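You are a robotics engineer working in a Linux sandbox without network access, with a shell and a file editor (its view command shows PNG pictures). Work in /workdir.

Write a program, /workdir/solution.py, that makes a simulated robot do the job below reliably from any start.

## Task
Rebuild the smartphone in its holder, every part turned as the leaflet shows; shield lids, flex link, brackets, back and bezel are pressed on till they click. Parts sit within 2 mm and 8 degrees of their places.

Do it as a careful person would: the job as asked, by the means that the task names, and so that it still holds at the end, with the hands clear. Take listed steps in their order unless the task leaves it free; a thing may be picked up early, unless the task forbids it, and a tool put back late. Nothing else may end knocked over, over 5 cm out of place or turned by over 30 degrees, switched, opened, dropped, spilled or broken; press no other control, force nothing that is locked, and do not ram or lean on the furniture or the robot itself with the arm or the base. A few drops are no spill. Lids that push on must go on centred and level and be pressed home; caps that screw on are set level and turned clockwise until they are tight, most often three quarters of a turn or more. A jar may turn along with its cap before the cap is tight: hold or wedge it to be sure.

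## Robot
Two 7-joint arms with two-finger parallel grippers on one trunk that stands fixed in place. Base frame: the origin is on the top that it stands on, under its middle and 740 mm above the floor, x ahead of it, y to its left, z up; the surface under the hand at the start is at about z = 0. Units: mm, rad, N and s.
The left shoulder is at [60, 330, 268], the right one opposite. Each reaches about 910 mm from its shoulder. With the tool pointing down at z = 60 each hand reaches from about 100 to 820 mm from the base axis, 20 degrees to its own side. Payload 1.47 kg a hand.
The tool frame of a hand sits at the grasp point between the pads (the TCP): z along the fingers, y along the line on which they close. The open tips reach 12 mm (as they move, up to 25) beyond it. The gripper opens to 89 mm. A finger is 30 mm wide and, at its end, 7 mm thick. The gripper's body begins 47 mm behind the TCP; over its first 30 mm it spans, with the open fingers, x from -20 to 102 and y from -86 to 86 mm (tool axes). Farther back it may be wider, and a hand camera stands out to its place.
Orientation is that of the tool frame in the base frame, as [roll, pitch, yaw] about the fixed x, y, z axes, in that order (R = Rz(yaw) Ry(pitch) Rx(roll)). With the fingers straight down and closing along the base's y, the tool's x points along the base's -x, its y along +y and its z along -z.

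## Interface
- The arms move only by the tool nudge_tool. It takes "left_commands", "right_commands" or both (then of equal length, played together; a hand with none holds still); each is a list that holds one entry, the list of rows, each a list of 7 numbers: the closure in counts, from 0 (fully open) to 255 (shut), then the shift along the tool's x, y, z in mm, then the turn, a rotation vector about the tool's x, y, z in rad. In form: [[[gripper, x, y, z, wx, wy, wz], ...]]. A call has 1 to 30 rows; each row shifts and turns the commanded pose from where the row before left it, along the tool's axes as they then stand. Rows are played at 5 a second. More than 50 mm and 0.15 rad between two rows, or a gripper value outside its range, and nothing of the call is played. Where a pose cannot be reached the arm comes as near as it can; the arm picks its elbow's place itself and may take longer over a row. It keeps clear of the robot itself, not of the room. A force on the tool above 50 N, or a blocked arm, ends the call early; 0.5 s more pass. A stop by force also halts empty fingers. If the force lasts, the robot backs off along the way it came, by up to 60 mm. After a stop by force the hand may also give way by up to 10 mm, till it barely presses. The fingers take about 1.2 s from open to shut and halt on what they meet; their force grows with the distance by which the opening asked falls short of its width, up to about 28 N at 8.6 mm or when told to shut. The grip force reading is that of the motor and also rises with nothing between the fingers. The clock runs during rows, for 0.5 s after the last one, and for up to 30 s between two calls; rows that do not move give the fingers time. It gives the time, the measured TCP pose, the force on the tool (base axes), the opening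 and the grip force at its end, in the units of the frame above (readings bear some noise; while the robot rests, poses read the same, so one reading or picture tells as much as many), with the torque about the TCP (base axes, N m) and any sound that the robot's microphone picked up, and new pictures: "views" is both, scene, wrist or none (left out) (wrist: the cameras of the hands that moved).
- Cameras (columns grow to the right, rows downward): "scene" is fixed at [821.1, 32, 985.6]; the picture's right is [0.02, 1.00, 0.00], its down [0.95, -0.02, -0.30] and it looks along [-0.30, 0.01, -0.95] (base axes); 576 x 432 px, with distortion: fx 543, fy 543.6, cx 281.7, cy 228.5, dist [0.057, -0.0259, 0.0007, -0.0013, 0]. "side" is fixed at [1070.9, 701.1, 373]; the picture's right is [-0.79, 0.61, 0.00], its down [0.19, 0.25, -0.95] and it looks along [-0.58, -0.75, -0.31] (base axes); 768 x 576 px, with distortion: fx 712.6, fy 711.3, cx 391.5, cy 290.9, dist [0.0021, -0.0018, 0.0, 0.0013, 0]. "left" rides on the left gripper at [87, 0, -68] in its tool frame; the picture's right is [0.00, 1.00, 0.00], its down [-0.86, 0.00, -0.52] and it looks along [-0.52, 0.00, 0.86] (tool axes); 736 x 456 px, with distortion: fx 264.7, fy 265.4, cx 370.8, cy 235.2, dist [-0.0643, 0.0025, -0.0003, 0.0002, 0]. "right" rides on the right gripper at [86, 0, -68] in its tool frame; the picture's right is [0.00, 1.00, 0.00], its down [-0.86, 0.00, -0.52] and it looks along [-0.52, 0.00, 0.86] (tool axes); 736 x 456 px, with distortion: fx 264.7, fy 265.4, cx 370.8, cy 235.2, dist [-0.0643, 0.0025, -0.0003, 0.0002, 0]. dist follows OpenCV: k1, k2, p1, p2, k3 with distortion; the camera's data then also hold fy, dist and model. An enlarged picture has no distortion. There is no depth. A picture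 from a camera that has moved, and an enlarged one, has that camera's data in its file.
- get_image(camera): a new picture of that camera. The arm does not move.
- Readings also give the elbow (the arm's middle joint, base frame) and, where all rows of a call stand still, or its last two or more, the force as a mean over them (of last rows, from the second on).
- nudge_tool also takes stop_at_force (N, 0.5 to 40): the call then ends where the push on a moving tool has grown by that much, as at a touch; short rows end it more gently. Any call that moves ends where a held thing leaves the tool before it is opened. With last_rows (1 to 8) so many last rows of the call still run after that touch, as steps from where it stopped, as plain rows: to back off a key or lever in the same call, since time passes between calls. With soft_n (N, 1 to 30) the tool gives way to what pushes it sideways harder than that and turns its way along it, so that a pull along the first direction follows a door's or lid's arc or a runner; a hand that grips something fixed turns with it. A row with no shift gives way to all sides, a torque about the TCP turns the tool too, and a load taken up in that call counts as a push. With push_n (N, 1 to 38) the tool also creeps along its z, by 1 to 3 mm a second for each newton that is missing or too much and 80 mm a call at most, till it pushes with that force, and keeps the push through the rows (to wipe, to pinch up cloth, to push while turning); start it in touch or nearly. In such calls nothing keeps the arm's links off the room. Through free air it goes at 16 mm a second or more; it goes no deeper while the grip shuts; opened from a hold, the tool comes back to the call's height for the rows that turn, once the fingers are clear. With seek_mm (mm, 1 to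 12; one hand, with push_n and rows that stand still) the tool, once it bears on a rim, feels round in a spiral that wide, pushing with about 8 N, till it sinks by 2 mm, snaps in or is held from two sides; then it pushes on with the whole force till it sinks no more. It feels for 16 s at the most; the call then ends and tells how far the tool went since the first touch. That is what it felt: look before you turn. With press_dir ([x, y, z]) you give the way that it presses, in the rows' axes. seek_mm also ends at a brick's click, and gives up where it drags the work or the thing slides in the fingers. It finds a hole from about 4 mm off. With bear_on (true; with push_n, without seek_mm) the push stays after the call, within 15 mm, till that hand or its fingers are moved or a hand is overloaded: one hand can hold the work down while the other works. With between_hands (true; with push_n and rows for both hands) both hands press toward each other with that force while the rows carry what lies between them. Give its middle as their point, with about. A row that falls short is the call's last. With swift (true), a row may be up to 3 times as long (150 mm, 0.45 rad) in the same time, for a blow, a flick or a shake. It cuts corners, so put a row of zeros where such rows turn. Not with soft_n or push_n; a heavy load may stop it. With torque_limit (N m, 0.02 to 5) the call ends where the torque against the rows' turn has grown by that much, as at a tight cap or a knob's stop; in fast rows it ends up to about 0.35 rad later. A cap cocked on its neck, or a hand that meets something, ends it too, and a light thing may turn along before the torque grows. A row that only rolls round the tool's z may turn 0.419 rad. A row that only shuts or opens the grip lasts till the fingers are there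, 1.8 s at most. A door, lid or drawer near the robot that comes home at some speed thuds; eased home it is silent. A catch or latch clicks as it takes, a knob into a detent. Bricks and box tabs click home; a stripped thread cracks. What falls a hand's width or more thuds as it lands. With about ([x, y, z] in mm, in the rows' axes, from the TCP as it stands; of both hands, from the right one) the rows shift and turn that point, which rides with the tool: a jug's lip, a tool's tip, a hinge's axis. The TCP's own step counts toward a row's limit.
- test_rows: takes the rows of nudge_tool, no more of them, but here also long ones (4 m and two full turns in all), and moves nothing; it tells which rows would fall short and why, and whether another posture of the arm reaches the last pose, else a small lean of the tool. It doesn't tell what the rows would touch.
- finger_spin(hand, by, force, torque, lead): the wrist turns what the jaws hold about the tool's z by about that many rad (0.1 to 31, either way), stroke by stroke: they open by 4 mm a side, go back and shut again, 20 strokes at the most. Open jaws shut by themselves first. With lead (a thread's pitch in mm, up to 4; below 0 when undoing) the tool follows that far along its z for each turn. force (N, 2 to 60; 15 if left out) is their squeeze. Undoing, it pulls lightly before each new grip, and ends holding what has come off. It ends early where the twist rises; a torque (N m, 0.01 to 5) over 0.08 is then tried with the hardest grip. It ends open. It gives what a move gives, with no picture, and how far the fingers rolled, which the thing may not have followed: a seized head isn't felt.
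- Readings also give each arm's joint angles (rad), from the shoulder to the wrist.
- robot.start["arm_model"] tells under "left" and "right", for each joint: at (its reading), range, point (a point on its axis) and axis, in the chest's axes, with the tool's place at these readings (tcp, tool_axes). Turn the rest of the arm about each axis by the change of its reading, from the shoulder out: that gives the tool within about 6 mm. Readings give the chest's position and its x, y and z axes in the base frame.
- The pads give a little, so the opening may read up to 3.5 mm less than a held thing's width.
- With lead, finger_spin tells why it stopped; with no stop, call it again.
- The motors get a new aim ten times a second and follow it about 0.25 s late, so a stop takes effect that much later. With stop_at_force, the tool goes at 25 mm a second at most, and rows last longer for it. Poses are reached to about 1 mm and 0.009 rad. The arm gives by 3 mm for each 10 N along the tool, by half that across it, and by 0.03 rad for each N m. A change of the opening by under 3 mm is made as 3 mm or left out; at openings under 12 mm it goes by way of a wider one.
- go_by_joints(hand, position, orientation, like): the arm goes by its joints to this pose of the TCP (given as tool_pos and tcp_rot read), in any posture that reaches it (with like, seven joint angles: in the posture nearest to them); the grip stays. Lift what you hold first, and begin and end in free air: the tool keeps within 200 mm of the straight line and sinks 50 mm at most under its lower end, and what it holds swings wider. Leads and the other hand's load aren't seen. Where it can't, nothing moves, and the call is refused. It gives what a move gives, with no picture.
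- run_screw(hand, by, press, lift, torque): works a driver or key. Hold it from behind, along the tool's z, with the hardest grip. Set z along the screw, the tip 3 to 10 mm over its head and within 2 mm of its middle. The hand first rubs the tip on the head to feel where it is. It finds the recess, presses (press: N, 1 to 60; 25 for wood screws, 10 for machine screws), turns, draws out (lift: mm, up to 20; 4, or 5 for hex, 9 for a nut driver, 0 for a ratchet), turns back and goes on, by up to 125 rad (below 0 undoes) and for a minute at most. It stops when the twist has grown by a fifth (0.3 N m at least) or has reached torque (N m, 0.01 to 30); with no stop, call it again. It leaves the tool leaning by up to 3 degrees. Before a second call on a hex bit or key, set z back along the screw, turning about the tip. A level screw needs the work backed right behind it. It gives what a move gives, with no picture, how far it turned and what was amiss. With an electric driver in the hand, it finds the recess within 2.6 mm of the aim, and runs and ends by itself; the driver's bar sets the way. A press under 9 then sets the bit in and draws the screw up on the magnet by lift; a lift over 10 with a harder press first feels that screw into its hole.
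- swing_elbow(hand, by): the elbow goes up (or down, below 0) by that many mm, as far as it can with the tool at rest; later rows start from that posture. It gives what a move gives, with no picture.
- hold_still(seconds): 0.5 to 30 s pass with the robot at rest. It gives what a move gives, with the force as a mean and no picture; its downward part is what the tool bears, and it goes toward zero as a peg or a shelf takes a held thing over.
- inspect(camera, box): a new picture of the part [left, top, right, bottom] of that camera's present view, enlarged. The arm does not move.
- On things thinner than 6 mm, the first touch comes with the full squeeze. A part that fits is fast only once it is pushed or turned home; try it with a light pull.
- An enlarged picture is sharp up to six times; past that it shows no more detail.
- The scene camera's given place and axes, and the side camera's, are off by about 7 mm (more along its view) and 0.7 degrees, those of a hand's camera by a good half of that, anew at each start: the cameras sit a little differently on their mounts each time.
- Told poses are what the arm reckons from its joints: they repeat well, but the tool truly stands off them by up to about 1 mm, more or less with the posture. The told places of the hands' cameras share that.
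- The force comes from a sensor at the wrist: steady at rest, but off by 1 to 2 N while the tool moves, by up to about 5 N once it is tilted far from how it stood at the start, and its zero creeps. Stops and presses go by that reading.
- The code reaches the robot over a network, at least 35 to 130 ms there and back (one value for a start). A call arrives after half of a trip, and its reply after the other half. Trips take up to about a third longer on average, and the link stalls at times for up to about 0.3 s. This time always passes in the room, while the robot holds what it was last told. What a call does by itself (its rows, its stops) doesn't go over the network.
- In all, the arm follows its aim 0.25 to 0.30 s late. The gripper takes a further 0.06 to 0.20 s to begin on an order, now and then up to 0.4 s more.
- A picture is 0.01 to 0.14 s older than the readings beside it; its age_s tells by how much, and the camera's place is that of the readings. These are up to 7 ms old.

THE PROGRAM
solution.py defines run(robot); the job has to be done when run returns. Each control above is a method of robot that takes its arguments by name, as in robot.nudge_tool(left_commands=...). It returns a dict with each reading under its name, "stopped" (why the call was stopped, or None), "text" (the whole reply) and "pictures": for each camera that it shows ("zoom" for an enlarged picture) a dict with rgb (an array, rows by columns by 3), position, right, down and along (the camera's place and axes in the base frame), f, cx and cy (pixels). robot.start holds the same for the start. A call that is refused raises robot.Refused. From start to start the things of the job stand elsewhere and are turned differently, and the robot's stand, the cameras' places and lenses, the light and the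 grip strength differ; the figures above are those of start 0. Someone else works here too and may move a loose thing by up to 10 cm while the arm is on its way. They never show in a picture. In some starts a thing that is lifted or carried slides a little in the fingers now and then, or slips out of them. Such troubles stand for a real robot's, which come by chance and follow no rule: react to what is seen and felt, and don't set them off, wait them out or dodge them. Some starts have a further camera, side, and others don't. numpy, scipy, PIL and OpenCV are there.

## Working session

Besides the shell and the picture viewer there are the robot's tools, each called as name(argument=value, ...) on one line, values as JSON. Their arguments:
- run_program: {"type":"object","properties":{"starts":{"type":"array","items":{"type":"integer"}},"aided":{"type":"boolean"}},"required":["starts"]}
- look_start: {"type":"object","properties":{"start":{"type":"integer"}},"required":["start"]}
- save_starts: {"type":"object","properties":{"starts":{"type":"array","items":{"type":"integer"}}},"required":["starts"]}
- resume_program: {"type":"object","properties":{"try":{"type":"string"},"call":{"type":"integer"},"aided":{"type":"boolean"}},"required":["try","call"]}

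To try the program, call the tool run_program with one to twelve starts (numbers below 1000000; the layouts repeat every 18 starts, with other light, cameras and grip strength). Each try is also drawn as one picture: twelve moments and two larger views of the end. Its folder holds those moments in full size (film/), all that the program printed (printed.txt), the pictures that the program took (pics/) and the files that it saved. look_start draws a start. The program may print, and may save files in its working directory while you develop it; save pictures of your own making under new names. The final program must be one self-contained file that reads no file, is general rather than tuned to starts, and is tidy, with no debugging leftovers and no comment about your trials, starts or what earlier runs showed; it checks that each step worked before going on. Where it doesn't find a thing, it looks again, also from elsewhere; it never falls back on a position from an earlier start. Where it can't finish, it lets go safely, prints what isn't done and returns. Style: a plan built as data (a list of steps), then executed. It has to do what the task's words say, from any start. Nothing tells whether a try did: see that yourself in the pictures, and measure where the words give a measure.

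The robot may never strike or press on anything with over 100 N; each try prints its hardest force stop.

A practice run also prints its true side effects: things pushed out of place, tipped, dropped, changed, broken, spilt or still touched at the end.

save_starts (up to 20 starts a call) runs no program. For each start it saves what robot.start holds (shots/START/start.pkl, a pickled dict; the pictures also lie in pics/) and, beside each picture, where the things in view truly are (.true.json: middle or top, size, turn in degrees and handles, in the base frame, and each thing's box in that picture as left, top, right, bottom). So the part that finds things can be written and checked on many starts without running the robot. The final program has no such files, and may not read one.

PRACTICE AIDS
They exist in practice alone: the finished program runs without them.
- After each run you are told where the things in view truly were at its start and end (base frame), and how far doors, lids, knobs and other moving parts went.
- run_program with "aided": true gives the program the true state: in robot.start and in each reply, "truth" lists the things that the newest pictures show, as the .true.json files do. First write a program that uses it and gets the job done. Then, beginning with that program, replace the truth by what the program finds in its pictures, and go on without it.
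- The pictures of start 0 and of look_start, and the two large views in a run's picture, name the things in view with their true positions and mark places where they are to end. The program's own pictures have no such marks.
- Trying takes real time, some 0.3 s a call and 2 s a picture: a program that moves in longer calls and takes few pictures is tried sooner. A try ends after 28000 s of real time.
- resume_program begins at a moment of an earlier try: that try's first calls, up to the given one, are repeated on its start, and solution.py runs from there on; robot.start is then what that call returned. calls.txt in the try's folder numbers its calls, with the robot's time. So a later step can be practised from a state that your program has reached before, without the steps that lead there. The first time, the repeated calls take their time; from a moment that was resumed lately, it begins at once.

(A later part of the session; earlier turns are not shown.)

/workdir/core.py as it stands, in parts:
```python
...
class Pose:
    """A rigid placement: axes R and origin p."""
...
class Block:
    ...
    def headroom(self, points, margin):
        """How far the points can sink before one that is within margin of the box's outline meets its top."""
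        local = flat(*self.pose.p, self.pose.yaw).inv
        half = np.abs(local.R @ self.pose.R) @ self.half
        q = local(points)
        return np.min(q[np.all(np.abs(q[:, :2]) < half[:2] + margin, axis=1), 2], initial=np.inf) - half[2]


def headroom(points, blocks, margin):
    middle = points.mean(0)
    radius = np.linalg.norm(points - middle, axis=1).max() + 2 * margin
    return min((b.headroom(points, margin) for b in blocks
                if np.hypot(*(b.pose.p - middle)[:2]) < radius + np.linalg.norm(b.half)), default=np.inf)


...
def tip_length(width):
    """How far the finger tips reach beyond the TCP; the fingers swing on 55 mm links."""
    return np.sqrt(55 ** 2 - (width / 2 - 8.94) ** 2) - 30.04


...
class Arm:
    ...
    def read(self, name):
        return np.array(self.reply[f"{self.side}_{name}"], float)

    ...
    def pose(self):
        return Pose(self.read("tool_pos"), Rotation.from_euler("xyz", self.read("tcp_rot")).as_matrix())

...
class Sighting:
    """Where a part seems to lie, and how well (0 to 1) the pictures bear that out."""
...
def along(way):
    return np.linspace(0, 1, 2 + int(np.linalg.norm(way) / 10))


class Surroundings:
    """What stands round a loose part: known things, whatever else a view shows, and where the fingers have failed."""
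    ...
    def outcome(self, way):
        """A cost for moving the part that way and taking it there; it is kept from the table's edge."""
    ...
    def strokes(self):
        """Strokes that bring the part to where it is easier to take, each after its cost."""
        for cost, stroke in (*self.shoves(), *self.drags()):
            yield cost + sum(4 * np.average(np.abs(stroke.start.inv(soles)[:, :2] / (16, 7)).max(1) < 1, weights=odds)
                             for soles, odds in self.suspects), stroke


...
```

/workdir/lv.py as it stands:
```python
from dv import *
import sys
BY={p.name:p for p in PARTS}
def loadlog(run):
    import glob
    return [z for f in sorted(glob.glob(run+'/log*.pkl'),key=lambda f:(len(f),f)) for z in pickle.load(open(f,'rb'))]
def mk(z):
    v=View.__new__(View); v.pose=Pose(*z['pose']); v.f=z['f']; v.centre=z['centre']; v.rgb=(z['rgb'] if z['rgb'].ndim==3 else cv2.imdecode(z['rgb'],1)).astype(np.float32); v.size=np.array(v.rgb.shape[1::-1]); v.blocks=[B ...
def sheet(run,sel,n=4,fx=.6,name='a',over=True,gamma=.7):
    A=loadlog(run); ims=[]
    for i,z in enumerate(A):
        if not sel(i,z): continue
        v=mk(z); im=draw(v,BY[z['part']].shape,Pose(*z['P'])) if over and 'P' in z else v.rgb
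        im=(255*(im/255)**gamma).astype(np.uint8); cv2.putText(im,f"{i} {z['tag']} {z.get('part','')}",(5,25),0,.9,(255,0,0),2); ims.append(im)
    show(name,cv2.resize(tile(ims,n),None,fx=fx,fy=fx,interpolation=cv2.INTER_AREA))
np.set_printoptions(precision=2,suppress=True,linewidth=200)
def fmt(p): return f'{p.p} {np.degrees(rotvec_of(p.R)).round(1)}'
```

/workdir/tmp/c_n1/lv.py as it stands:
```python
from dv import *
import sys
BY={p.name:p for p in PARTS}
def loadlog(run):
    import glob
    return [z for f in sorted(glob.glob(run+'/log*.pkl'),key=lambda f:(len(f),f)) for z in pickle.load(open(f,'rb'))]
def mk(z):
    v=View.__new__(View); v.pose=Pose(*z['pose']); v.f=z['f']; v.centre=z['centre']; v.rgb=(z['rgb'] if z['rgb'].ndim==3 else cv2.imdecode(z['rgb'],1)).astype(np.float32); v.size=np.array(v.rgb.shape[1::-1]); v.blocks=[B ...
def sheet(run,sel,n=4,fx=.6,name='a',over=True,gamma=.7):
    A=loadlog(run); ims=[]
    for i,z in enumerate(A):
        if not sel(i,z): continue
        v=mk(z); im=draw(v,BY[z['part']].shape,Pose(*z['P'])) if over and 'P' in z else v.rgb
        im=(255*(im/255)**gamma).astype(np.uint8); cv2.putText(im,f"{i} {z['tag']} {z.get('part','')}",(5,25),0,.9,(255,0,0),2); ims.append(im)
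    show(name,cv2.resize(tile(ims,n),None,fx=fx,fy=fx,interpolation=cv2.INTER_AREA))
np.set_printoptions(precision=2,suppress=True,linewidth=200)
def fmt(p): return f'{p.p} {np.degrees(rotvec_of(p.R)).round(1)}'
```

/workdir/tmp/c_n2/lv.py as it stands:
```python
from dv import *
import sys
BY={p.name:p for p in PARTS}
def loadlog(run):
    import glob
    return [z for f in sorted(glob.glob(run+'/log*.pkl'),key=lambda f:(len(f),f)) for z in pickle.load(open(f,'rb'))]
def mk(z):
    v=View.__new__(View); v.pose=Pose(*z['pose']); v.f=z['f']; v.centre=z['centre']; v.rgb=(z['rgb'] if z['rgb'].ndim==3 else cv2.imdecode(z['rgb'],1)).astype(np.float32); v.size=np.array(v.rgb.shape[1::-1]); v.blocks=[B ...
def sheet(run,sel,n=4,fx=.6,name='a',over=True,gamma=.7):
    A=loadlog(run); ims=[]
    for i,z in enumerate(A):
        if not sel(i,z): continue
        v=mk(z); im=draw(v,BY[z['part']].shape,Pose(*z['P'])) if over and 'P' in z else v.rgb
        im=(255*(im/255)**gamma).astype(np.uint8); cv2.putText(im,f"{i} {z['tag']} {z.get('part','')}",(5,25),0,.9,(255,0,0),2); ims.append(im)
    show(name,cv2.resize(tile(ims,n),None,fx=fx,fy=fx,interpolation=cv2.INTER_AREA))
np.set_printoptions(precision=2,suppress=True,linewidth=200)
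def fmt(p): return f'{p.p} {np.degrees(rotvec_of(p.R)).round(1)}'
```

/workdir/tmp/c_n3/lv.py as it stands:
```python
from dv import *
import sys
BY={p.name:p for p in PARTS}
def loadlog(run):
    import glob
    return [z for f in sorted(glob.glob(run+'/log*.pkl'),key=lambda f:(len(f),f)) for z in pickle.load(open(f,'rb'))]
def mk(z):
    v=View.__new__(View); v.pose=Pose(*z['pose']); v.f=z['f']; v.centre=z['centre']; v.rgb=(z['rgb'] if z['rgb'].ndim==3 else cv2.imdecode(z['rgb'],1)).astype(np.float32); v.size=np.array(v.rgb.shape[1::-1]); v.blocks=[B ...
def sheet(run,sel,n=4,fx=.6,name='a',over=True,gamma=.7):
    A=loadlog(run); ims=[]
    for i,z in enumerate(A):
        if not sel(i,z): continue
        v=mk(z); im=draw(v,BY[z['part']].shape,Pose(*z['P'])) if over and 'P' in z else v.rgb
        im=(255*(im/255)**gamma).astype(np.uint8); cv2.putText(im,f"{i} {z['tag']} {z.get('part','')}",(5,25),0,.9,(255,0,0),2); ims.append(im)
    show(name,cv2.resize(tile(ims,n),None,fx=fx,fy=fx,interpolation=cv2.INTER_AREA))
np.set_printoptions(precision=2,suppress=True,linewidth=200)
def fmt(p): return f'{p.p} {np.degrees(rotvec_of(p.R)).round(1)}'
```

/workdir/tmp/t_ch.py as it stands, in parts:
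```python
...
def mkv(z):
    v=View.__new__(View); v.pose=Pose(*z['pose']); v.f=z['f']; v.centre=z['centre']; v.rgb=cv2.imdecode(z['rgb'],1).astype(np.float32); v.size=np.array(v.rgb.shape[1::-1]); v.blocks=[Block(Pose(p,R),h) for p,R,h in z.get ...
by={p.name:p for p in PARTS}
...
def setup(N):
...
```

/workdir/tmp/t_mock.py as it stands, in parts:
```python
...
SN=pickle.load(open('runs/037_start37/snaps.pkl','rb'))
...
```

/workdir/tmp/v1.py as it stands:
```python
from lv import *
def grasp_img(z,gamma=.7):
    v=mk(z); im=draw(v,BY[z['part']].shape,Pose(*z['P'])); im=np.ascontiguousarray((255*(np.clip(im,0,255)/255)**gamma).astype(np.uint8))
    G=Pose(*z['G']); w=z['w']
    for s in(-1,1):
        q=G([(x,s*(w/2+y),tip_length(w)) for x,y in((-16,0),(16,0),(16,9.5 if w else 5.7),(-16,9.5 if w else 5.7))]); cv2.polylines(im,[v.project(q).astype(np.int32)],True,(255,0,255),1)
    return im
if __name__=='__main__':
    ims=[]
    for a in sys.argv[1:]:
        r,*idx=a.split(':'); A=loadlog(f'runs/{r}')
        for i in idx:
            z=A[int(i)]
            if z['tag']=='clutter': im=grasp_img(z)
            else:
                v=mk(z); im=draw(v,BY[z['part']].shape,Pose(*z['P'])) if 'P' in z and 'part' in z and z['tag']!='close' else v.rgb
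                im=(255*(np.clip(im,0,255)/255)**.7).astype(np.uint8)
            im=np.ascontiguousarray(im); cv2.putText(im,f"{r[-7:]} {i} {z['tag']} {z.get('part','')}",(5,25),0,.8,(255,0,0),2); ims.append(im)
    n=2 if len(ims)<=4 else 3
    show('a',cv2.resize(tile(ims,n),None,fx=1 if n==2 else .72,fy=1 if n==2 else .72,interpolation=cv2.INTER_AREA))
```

```bash
cd /workdir; n=$(grep -n "== back" runs/054_start97/log.txt | head -1 | cut -d: -f1); sed -n "$n,\$p" runs/054_start97/log.txt | grep -v "false touch" | cut -c1-210 | head -150
```

```text
== back 1647.3
[253][254]  close back [454.76 420.19  16.94] [('back', ([455.49, 419.84,  17.63]), 0, (0.88), 0.0)]
 choose left costs [0.0, -4.0] 0.8 w 64 tool [ 0.    0.   21.59] [ 127.3 -127.3   -0. ] seat True lift 0.0 -inf tips False
[255][256]  refit [ 0.23 -0.05 -0.  ] 0.95
  touch True -0.16 [-2.   0.   2.4]
  depth error -0.08
[257]  refit [ 0.29 -0.09 -0.  ] 0.85
  shut 64.0 18.8 [-0.7  0.   0.3]
  held [-0.63  0.06  0.56] [-0.06  0.12  0.07] 0.93 64.0
[258]      TEXT 1675.5 stopped (left hand): the held thing left the tool; the commanded pose is now the measured one
SETBACK the left arm was stopped: stopped (left hand): the held thing left the tool; the commanded pose is now the measured one
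== back 1678.7
[259]comb [492.97 131.87   4.35] [(([496., 150.,  22.]), 150, (1.0), 0.0), (([496., 150.,  22.]), 150, (1.0), 0.0), (([496., 151.,  23.]), 30, (0.93), 0.0), (([498., 152.,   9.]), 155, (0.8), 0.0), (([498., 152
[260][261][262]  close back [496.08 150.3   22.02] [('back', ([496.28, 150.84,  23.97]), 30, (0.85), 0.0)]
 choose left costs [35.77, 9.64] SHOVE [411.72 151.2   41.31] [ 127.  -127.6   -0. ] [45.  -0.2 -0. ]
[263]  shoved [ 9.68 -0.3  -0.34] -0.02 [-1.6  0.4  0.1] stopped in row 7 (left hand): the force on the tool changed by as much as was asked; the commanded pose now lies on the row's line, as far along as the t
== back 1738.1
[264][265]  close back [503.46 150.81  23.97] [('back', ([503.37, 148.5 ,  24.41]), 0, (0.3), 0.0)]
[266]  close back [503.46 150.81  23.97] [('back', ([504.36, 150.53,  23.98]), 30, (0.85), 0.0)]
 choose left costs [31.5, 12.14] SHOVE [419.82 151.29  41.31] [ 126.7 -127.8   -0. ] [45.  -0.4 -0. ]
[267]  shoved [ 1.18 -0.19 -0.15] 0.88 [-1.7  0.3 -0.1] stopped in row 3 (left hand): the force on the tool changed by as much as was asked; the commanded pose now lies on the row's line, as far along as the to
== back 1776.7
[268][269]  close back [503.03 150.54  23.98] [('back', ([502.17, 147.17,  16.08]), 0, (0.31), 0.0)]
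[270]  close back [503.03 150.54  23.98] [('back', ([504.6 , 150.2 ,  24.09]), 30, (0.76), 0.0)]
 hopeless [30.95, 15.35]
SETBACK the fingers cannot get at it
== back 1805.9
[271][272][273]  close back [504.6  150.2   24.09] [('back', ([504.58, 150.48,  24.29]), 30, (0.85), 0.0)]
 choose left costs [30.42, 14.95] SHOVE [419.99 151.71  41.31] [ 126.4 -128.2   -0. ] [45.   -0.65 -0.  ]
[274]  shoved [ 1.11 -0.41 -0.44] -0.32 [-1.6  0.1 -0.1] stopped in row 3 (left hand): the force on the tool changed by as much as was asked; the commanded pose now lies on the row's line, as far along as the t
== back 1844.1
[275][276]  close back [503.2  150.5   24.29] [('back', ([504.23, 148.72,  26.04]), 0, (0.3), 0.0)]
[277]  close back [503.2  150.5   24.29] [('back', ([504.49, 150.05,  24.06]), 30, (0.83), 0.0)]
 hopeless [30.78, 19.05]
SETBACK the fingers cannot get at it
== back 1872.8
[278][279][280]  close back [504.49 150.05  24.06] [('back', ([504.58, 150.45,  24.37]), 30, (0.84), 0.0)]
 choose left costs [29.81, 18.3] SHOVE [419.95 151.92  41.31] [ 126.2 -128.4   -0. ] [44.99 -0.78 -0.  ]
[281]  shoved [ 1.45 -0.32 -1.16] -0.32 [-1.2  0.5 -0.3] stopped in row 3 (left hand): the force on the tool changed by as much as was asked; the commanded pose now lies on the row's line, as far along as the t
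== back 1911.0
[282][283]  close back [503.55 150.47  24.37] [('back', ([504.43, 148.41,  26.04]), 0, (0.32), 0.0)]
[284]  close back [503.55 150.47  24.37] [('back', ([504.48, 149.86,  24.25]), 30, (0.79), 0.0)]
 choose left costs [30.08, 22.0] SHOVE [419.87 151.73  41.31] [ 125.9 -128.7   -0. ] [44.99 -0.99 -0.  ]
[285]  shoved [ 1.63 -0.33 -0.44] -0.32 [-1.4  0.2  0.1] stopped in row 3 (left hand): the force on the tool changed by as much as was asked; the commanded pose now lies on the row's line, as far along as the t
== back 1951.6
[286][287]  close back [503.64 149.88  24.25] [('back', ([504.26, 147.88,  25.66]), 0, (0.3), 0.0)]
[288]  close back [503.64 149.88  24.25] [('back', ([504.78, 149.54,  24.54]), 30, (0.84), 0.0)]
 hopeless [29.11, 24.85]
SETBACK the fingers cannot get at it
== back 1981.0
[289][290][291]  close back [504.78 149.54  24.54] [('back', ([504.62, 149.7 ,  24.51]), 30, (0.84), 0.0)]
 choose left costs [29.07, 24.98] SHOVE [419.97 152.11  41.31] [ 125.5 -129.1   -0. ] [44.98 -1.28 -0.  ]
[292]  shoved [ 1.73 -0.41 -0.56] -0.02 [-1.   0.1 -0.2] stopped in row 3 (left hand): the force on the tool changed by as much as was asked; the commanded pose now lies on the row's line, as far along as the t
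== back 2019.7
[293][294]  close back [503.88 149.72  24.51] [('back', ([503.19, 147.53,  19.63]), 0, (0.34), 0.0)]
[295]  close back [503.88 149.72  24.51] [('back', ([504.89, 149.41,  24.49]), 30, (0.84), 0.0)]
 hopeless [28.9, 28.26]
SETBACK the fingers cannot get at it
== back 2049.1
[296][297][298]  close back [504.89 149.41  24.49] [('back', ([504.91, 149.49,  24.37]), 30, (0.83), 0.0)]
 choose left costs [29.01, 28.56] SHOVE [420.23 152.16  53.81] [ 125.3 -129.3   -0. ] [44.98 -1.42 -0.  ]
[299]  shoved [ 8.17 -0.36 -1.05] -0.31 [-1.6  0.3 -0.4] stopped in row 7 (left hand): the force on the tool changed by as much as was asked; the commanded pose now lies on the row's line, as far along as the t
== back 2088.0
[300][301]  close back [510.58 149.31  24.37] [('back', ([505.33, 145.62,  28.91]), 0, (0.28), 0.0)]
[302]  close back [510.58 149.31  24.37] [('back', ([504.89, 149.33,  24.59]), 30, (0.84), 0.0)]
 choose left costs [28.87, 30.86] 3.5 w 58.934733917572316 tool [ -4.41 -64.15  10.89] [-109.9  110.4  -28.7] seat False lift 0.0 0.0 tips False
[303][304]  refit [ 0.19  0.03 -0.  ] 0.92
  above wanted 16.8
SETBACK the fingers met something
== back 2131.3
[305][306][307]  close back [504.89 149.33  24.59] [('back', ([503.73, 151.05,  24.08]), 30, (0.85), (0.05))]
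 choose left costs [35.21, 28.36] SHOVE [419.18 151.82  41.31] [ 126.7 -127.9   -0. ] [45.   -0.41 -0.  ]
[308]  shoved [ 2.12  0.08 -0.54] -0.72 [-0.1  0.6 -0.3] stopped in row 3 (left hand): the force on the tool changed by as much as was asked; the commanded pose now lies on the row's line, as far along as the t
== back 2172.0
[309][310]  close back [503.33 151.06  24.08] [('back', ([511.74, 149.22,  25.33]), 0, (0.35), (0.0))]
[311]  close back [503.33 151.06  24.08] [('back', ([512.19, 150.58,  23.96]), 30, (0.85), (0.0))]
 choose left costs [35.71, 29.56] SHOVE [427.98 157.56  41.31] [ 121.9 -132.4   -0. ] [44.85 -3.72 -0.  ]
[312]  shoved [16.82 -1.46 -0.53] -0.02 [-0.5  0.1 -0.4] stopped in row 11 (left hand): the force on the tool changed by as much as was asked; the commanded pose now lies on the row's line, as far along as the 
== back 2211.2
[313][314]  close back [526.52 149.39  23.96] [('back', ([526.89, 145.02,  13.2 ]), 0, (0.4), (0.0))]
[315]  close back [526.52 149.39  23.96] [('back', ([527.87, 146.45,  24.85]), 30, (0.77), (0.0))]
 choose left costs [26.82, 32.13] 3.5 w 58.975273882097355 tool [ -4.61 -64.23  11.16] [-109.6  110.3  -28.3] seat False lift 0.0 0.0 tips False
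[316][317]  refit [-0.79 -0.03  0.  ] 0.93
  above wanted 14.69
SETBACK the fingers met something
== back 2254.4
[318][319][320]  close back [527.87 146.45  24.85] [('back', ([527.73, 146.95,  24.88]), 32, (0.82), (0.05))]
 choose left costs [31.36, 32.95] 3.6 w 57.7709075098733 tool [ -4.87 -64.04  11.05] [-108.9  109.   -31.2] seat False lift 0.0 0.0 tips False
[321][322]  refit [ 0.35 -0.24 -0.  ] 0.93
  above wanted 15.07
SETBACK the fingers met something
== back 2297.1
[323][324][325]  close back [527.73 146.95  24.88] [('back', ([527.59, 146.97,  24.33]), 32, (0.84), (0.1))]
 choose left costs [35.49, 33.07] SHOVE [443.56 155.94  53.81] [ 120.3 -133.9   -0. ] [44.75 -4.78 -0.  ]
[326]  shoved [ 9.24 -0.94 -0.82] -0.51 [-1.9  0.3 -0.6] stopped in row 7 (left hand): the force on the tool changed by as much as was asked; the commanded pose now lies on the row's line, as far along as the t
== back 2334.2
[327][328]  close back [534.34 146.24  24.33] [('back', ([526.87, 145.32,  12.69]), 0, (0.38), (0.1))]
[329]  close back [534.34 146.24  24.33] [('back', ([528.33, 146.65,  24.58]), 32, (0.8), (0.1))]
 choose left costs [34.94, 36.07] 2.83 w 57.78512148566958 tool [-4.64 57.61 10.74] [-109.1  109.1  -31.4] seat False lift 0.0 0.0 tips False
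[330][331]  refit [0.19 0.34 0.  ] 0.96
  above wanted 23.15
SETBACK the fingers met something
== back 2375.1
[332][333][334]  close back [528.33 146.65  24.58] [('back', ([528.53, 146.97,  24.79]), 32, (0.84), 0.15000000000000002)]
 choose left costs [35.65, 35.98] 3.6 w 57.69034622655809 tool [ -4.87 -64.03  11.02] [-108.9  108.9  -31.4] seat False lift 0.0 0.0 tips False
[335][336]  refit [-0.1 -0.4 -0. ] 0.93
  above wanted 16.04
SETBACK the fingers met something
== back 2416.2
[337][338][339]  close back [528.53 146.97  24.79] [('back', ([528.73, 146.9 ,  24.72]), 32, (0.84), 0.15000000000000002)]
 choose left costs [38.88, 36.08] SHOVE [444.92 157.77  41.31] [ 118.8 -135.2   -0. ] [44.63 -5.79 -0.  ]
[340]  shoved [46.18 -5.97 -0.37] 0.68 [-0.6  0.2 -0.2] None
== back 2457.3
[341][342]  close back [570.88 141.43  24.72] [('back', ([573.35, 143.83,  25.27]), 0, (0.28), (0.0))]
[343]  close back [570.88 141.43  24.72] [('back', ([574.04, 145.34,  24.01]), 30, (0.82), (0.0))]
 choose left costs [2.58] 2.31 w 58.76031442100404 tool [ -1.45 -51.22   5.84] [-110.2  110.3  -29.5] seat False lift 0.0 0.0 tips False
[344][345]  refit [-0.01 -0.06  0.  ] 0.92
  depth error -0.1
      TEXT 2501.7 stopped in row 1 (left hand): the held thing left the tool; the commanded pose is now the measured one
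  shut 56.9 0.2 [-0.4  0.4 -0.4]
SETBACK the fingers lost it
== back 2506.6
[346][347][348]  close back [574.04 145.34  24.01] [('back', ([574.66, 146.83,  23.66]), 30, (0.86), (0.05))]
 choose left costs [2.76] 2.76 w 58.637302185433924 tool [ -4.41 -57.62  10.88] [-110.1  110.2  -29.8] seat False lift 0.0 0.0 tips False
[349][350]  refit [-0.18 -0.11 -0.  ] 0.95
  depth error -0.22
  shut 56.9 0.0 [ 0.1  0.3 -0.3]
SETBACK the fingers lost it
== back 2554.6
[351][352][353]  close back [574.66 146.83  23.66] [('back', ([574.48, 147.05,  23.5 ]), 30, (0.84), (0.1))]
 choose left costs [6.74, 38.08] 2.74 w 58.770200361042015 tool [ -4.41 -57.6   10.98] [-110.4  110.4  -29.6] seat False lift 0.0 0.0 tips False
[354][355]  refit [-0.17  0.11  0.  ] 0.95
  depth error 0.47
  shut 57.1 0.7 [-0.3  0.6  0.5]
SETBACK the fingers lost it
== back 2598.3
[356][357][358]  close back [574.48 147.05  23.5 ] [('back', ([574.54, 147.52,  23.7 ]), 30, (0.84), 0.15000000000000002)]
 choose left costs [10.75, 38.09] 2.75 w 58.753841304392836 tool [ -4.41 -57.62  10.95] [-110.3  110.3  -29.5] seat False lift 0.0 0.0 tips False
[359][360]  refit [ 0.04 -0.18  0.  ] 0.94
  depth error -0.43
  shut 56.9 0.2 [-0.6  0.  -0.4]
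SETBACK the fingers lost it
== back 2643.9
[361][362][363]  close back [574.54 147.52  23.7 ] [('back', ([574.5 , 147.99,  23.68]), 30, (0.72), 0.15000000000000002)]
 choose left costs [13.95, 38.09] 1.88 w 58.759502706360166 tool [ -0.94 -38.41   4.98] [-110.2  110.3  -29.5] seat False lift 0.0 0.0 tips False
[364][365]  refit [ 0.16 -0.34  0.  ] 0.95
  depth error -0.34
      TEXT 2686.2 stopped in row 1 (left hand): the held thing left the tool; the commanded pose is now the measured one
  shut 56.9 0.2 [-1.   1.2  1.7]
SETBACK the fingers lost it
```

View /workdir/runs/054_start97/film.png

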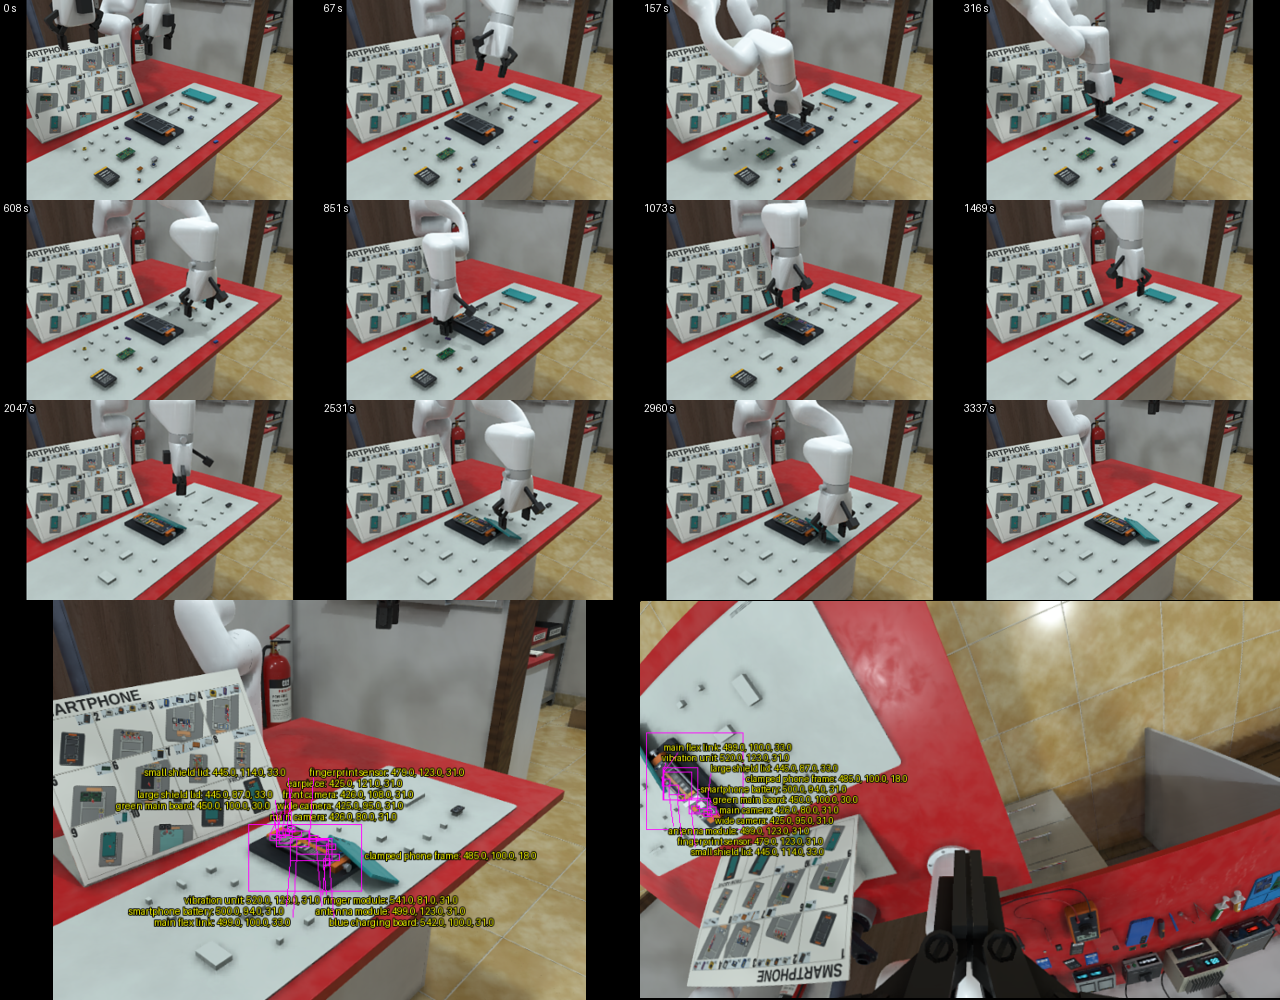

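```bash
cd /workdir && cat > tmp/t_st.py <<'E'
import sys
args=sys.argv[:]; sys.argv=sys.argv[:2]
exec(open('tmp/t_ch.py').read())
for i in map(int,args[2:]):
    z=A[i]; part=by[z['part']]; r,b,s=setup([N for N in SN if N['part']==part.name][-1])
    si=Sighting(part,Pose(*z['P']),.8); ar=Surroundings(si,mkv(z),s,[]); print('---',i,z['tag'],si.middle,round(np.degrees(si.pose.tilt)),'span',si.span)
    best={}
    for c,st in ar.strokes():
        k=(tuple(st.way.round()[:2]),st.leans)
        if k not in best or c<best[k][0]: best[k]=(c,st)
    for k,(c,st) in sorted(best.items(),key=lambda kv:kv[1][0])[:14]:
        way=st.way; points=si.pose(part.solid); path=np.vstack([points+t*way+1.5*Z for t in along(way)[1:]])
        print(k,round(c,2),'outcome',round(ar.outcome(way),2),'path',round(-headroom(path,ar.blocks,-1.2),1),'tipz',round(st.start.p[2]-tip_length(0),1),st.start.p.round())
E
python tmp/t_st.py 054_start97 263 344; python tmp/v1.py 054_start97:263 054_start97:344 >/dev/null; grep -n "def headroom" -A14 src/*.py
```

```text
--- 263 clutter [496.28 150.84  23.97] 30 span [ 4.09 42.64]
((np.float64(45.0), np.float64(-0.0)), False) 7.14 outcome 7.14 path 1.8 tipz 17.1 [412. 151.  41.]
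((np.float64(-90.0), np.float64(0.0)), False) 8.12 outcome 8.12 path 1.4 tipz 29.6 [581. 150.  54.]
((np.float64(90.0), np.float64(-0.0)), False) 8.69 outcome 8.69 path 1.8 tipz 17.1 [412. 151.  41.]
((np.float64(0.0), np.float64(90.0)), False) 15.58 outcome 15.01 path 7.7 tipz 35.2 [436. 107.  59.]
((np.float64(0.0), np.float64(45.0)), False) 16.07 outcome 15.5 path 7.6 tipz 35.2 [436. 107.  59.]
((np.float64(16.0), np.float64(-0.0)), False) 25.51 outcome 25.51 path -2.2 tipz 17.1 [412. 151.  41.]
((np.float64(-45.0), np.float64(0.0)), False) 30.3 outcome 30.3 path 1.4 tipz 29.6 [581. 150.  54.]
((np.float64(0.0), np.float64(16.0)), False) 33.87 outcome 33.31 path -7.5 tipz 35.2 [436. 107.  59.]
((np.float64(-16.0), np.float64(0.0)), False) 36.7 outcome 36.7 path -2.3 tipz 17.1 [581. 150.  41.]
((np.float64(-0.0), np.float64(-16.0)), False) 46.72 outcome 46.72 path 6.6 tipz 5.1 [496. 191.  29.]
((np.float64(-0.0), np.float64(-45.0)), False) 74.46 outcome 47.2 path 23.6 tipz 17.1 [577. 191.  41.]
((np.float64(-0.0), np.float64(-90.0)), False) 123.21 outcome 47.95 path 30.0 tipz 33.1 [577. 191.  57.]
src/a_geom.py:98:    def headroom(self, points, margin):
src/a_geom.py-99-        """How far the points can sink before one that is within margin of the box's outline meets its top."""
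src/a_geom.py-100-        local = flat(*self.pose.p, self.pose.yaw).inv
src/a_geom.py-101-        half = np.abs(local.R @ self.pose.R) @ self.half
src/a_geom.py-102-        q = local(points)
src/a_geom.py-103-        return np.min(q[np.all(np.abs(q[:, :2]) < half[:2] + margin, axis=1), 2], initial=np.inf) - half[2]
src/a_geom.py-104-
src/a_geom.py-105-
src/a_geom.py:106:def headroom(points, blocks, margin):
src/a_geom.py-107-    middle = points.mean(0)
src/a_geom.py-108-    radius = np.linalg.norm(points - middle, axis=1).max() + 2 * margin
src/a_geom.py-109-    return min((b.headroom(points, margin) for b in blocks
src/a_geom.py-110-                if np.hypot(*(b.pose.p - middle)[:2]) < radius + np.linalg.norm(b.half)), default=np.inf)
src/a_geom.py-111-
src/a_geom.py-112-
src/a_geom.py-113-def block(pose, lo, hi):
src/a_geom.py-114-    lo, hi = np.array(lo, float), np.array(hi, float)
src/a_geom.py-115-    return Block(pose @ Pose((lo + hi) / 2), np.abs(hi - lo) / 2)
src/a_geom.py-116-
src/a_geom.py-117-
src/a_geom.py-118-class View:
src/a_geom.py-119-    """An undistorted picture from a hand's camera, with the boxes that stand before it."""
src/a_geom.py-120-Traceback (most recent call last):
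  File "/workdir/tmp/t_st.py", line 5, in <module>
    z=A[i]; part=by[z['part']]; r,b,s=setup([N for N in SN if N['part']==part.name][-1])
                                      ~~~~~^^^^^^^^^^^^^^^^^^^^^^^^^^^^^^^^^^^^^^^^^^^^^
  File "<string>", line 9, in setup
  File "<string>", line 7, in __init__
TypeError: 'Stroke' object is not iterable
```

View /workdir/tmp/a.png

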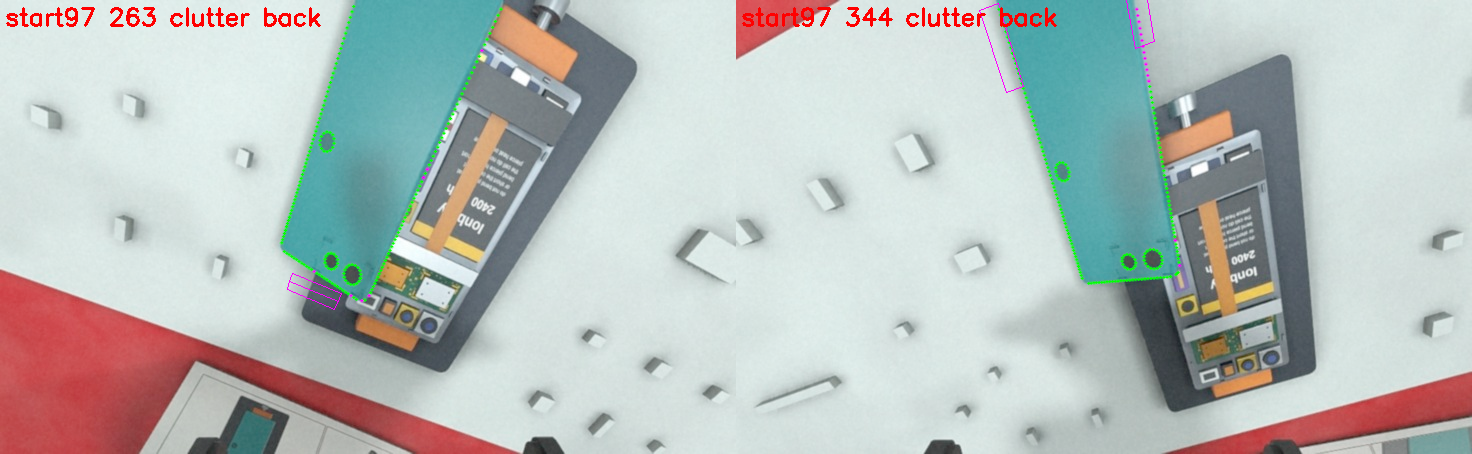

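```bash
cd /workdir && sed -n 1,112p src/a_geom.py
```

```text
"""Rebuild the smartphone in its holder, step by step as the leaflet shows."""
import copy
import itertools
from contextlib import suppress
from dataclasses import dataclass, replace
from functools import cached_property, partial

import cv2
import numpy as np
from scipy.spatial.transform import Rotation


class Setback(Exception):
    """A step did not work and may be tried anew."""


# ---------------------------------------------------------------- geometry

X, Y, Z = np.eye(3)


def unit(v):
    return v / np.maximum(np.linalg.norm(v, axis=-1, keepdims=True), 1e-12)


def turn(rotvec):
    return cv2.Rodrigues(np.asarray(rotvec, float))[0]


def rotvec_of(R):
    return Rotation.from_matrix(R).as_rotvec()


def wrap(angle, period=2 * np.pi):
    return (angle + period / 2) % period - period / 2


def apart(a, b):
    """The distance between two places as seen from above."""
    return np.hypot(a[0] - b[0], a[1] - b[1])


class Pose:
    """A rigid placement: axes R and origin p."""

    def __init__(self, p=(0, 0, 0), R=np.eye(3)):
        self.p, self.R = np.array(p, float), np.array(R, float)

    def __matmul__(self, other):
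        return Pose(self.p + self.R @ other.p, self.R @ other.R)

    def __call__(self, points):
        return np.asarray(points, float) @ self.R.T + self.p

    @property
    def inv(self):
        return Pose(-self.R.T @ self.p, self.R.T)

    @property
    def yaw(self):
        return np.arctan2(self.R[1, 0], self.R[0, 0])

    @property
    def tilt(self):
        return np.arccos(np.clip(self.R[2, 2], -1, 1))

    def moved(self, shift, rotvec=(0, 0, 0)):
        """Shifted and turned about its own origin, both in the outer axes."""
        return Pose(self.p + shift, turn(rotvec) @ self.R)


def flat(x, y, z, yaw=0.0):
    return Pose((x, y, z), turn(yaw * Z))


@dataclass
class Block:
    """An oriented box that hides things or stands in the way."""
    pose: Pose
    half: np.ndarray

    def corners(self):
        return self.pose(np.array(list(itertools.product((-1, 1), repeat=3))) * self.half)

    def distance(self, points):
        return np.linalg.norm(np.maximum(np.abs(self.pose.inv(points)) - self.half, 0), axis=-1)

    def crossed(self, points, eye, margin=0.0):
        """Which of the lines from the points to the eye pass through the box."""
        local = self.pose.inv
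        a = local(points)
        d = local(eye) - a
        d[np.abs(d) < 1e-9] = 1e-9
        t = np.stack([(s * (self.half + margin) - a) / d for s in (-1, 1)])
        enter, leave = t.min(0).max(1), t.max(0).min(1)
        return (enter < leave) & (leave > 0) & (enter < 1)

    def headroom(self, points, margin):
        """How far the points can sink before one that is within margin of the box's outline meets its top."""
        local = flat(*self.pose.p, self.pose.yaw).inv
        half = np.abs(local.R @ self.pose.R) @ self.half
        q = local(points)
        return np.min(q[np.all(np.abs(q[:, :2]) < half[:2] + margin, axis=1), 2], initial=np.inf) - half[2]


def headroom(points, blocks, margin):
    middle = points.mean(0)
    radius = np.linalg.norm(points - middle, axis=1).max() + 2 * margin
    return min((b.headroom(points, margin) for b in blocks
                if np.hypot(*(b.pose.p - middle)[:2]) < radius + np.linalg.norm(b.half)), default=np.inf)
```

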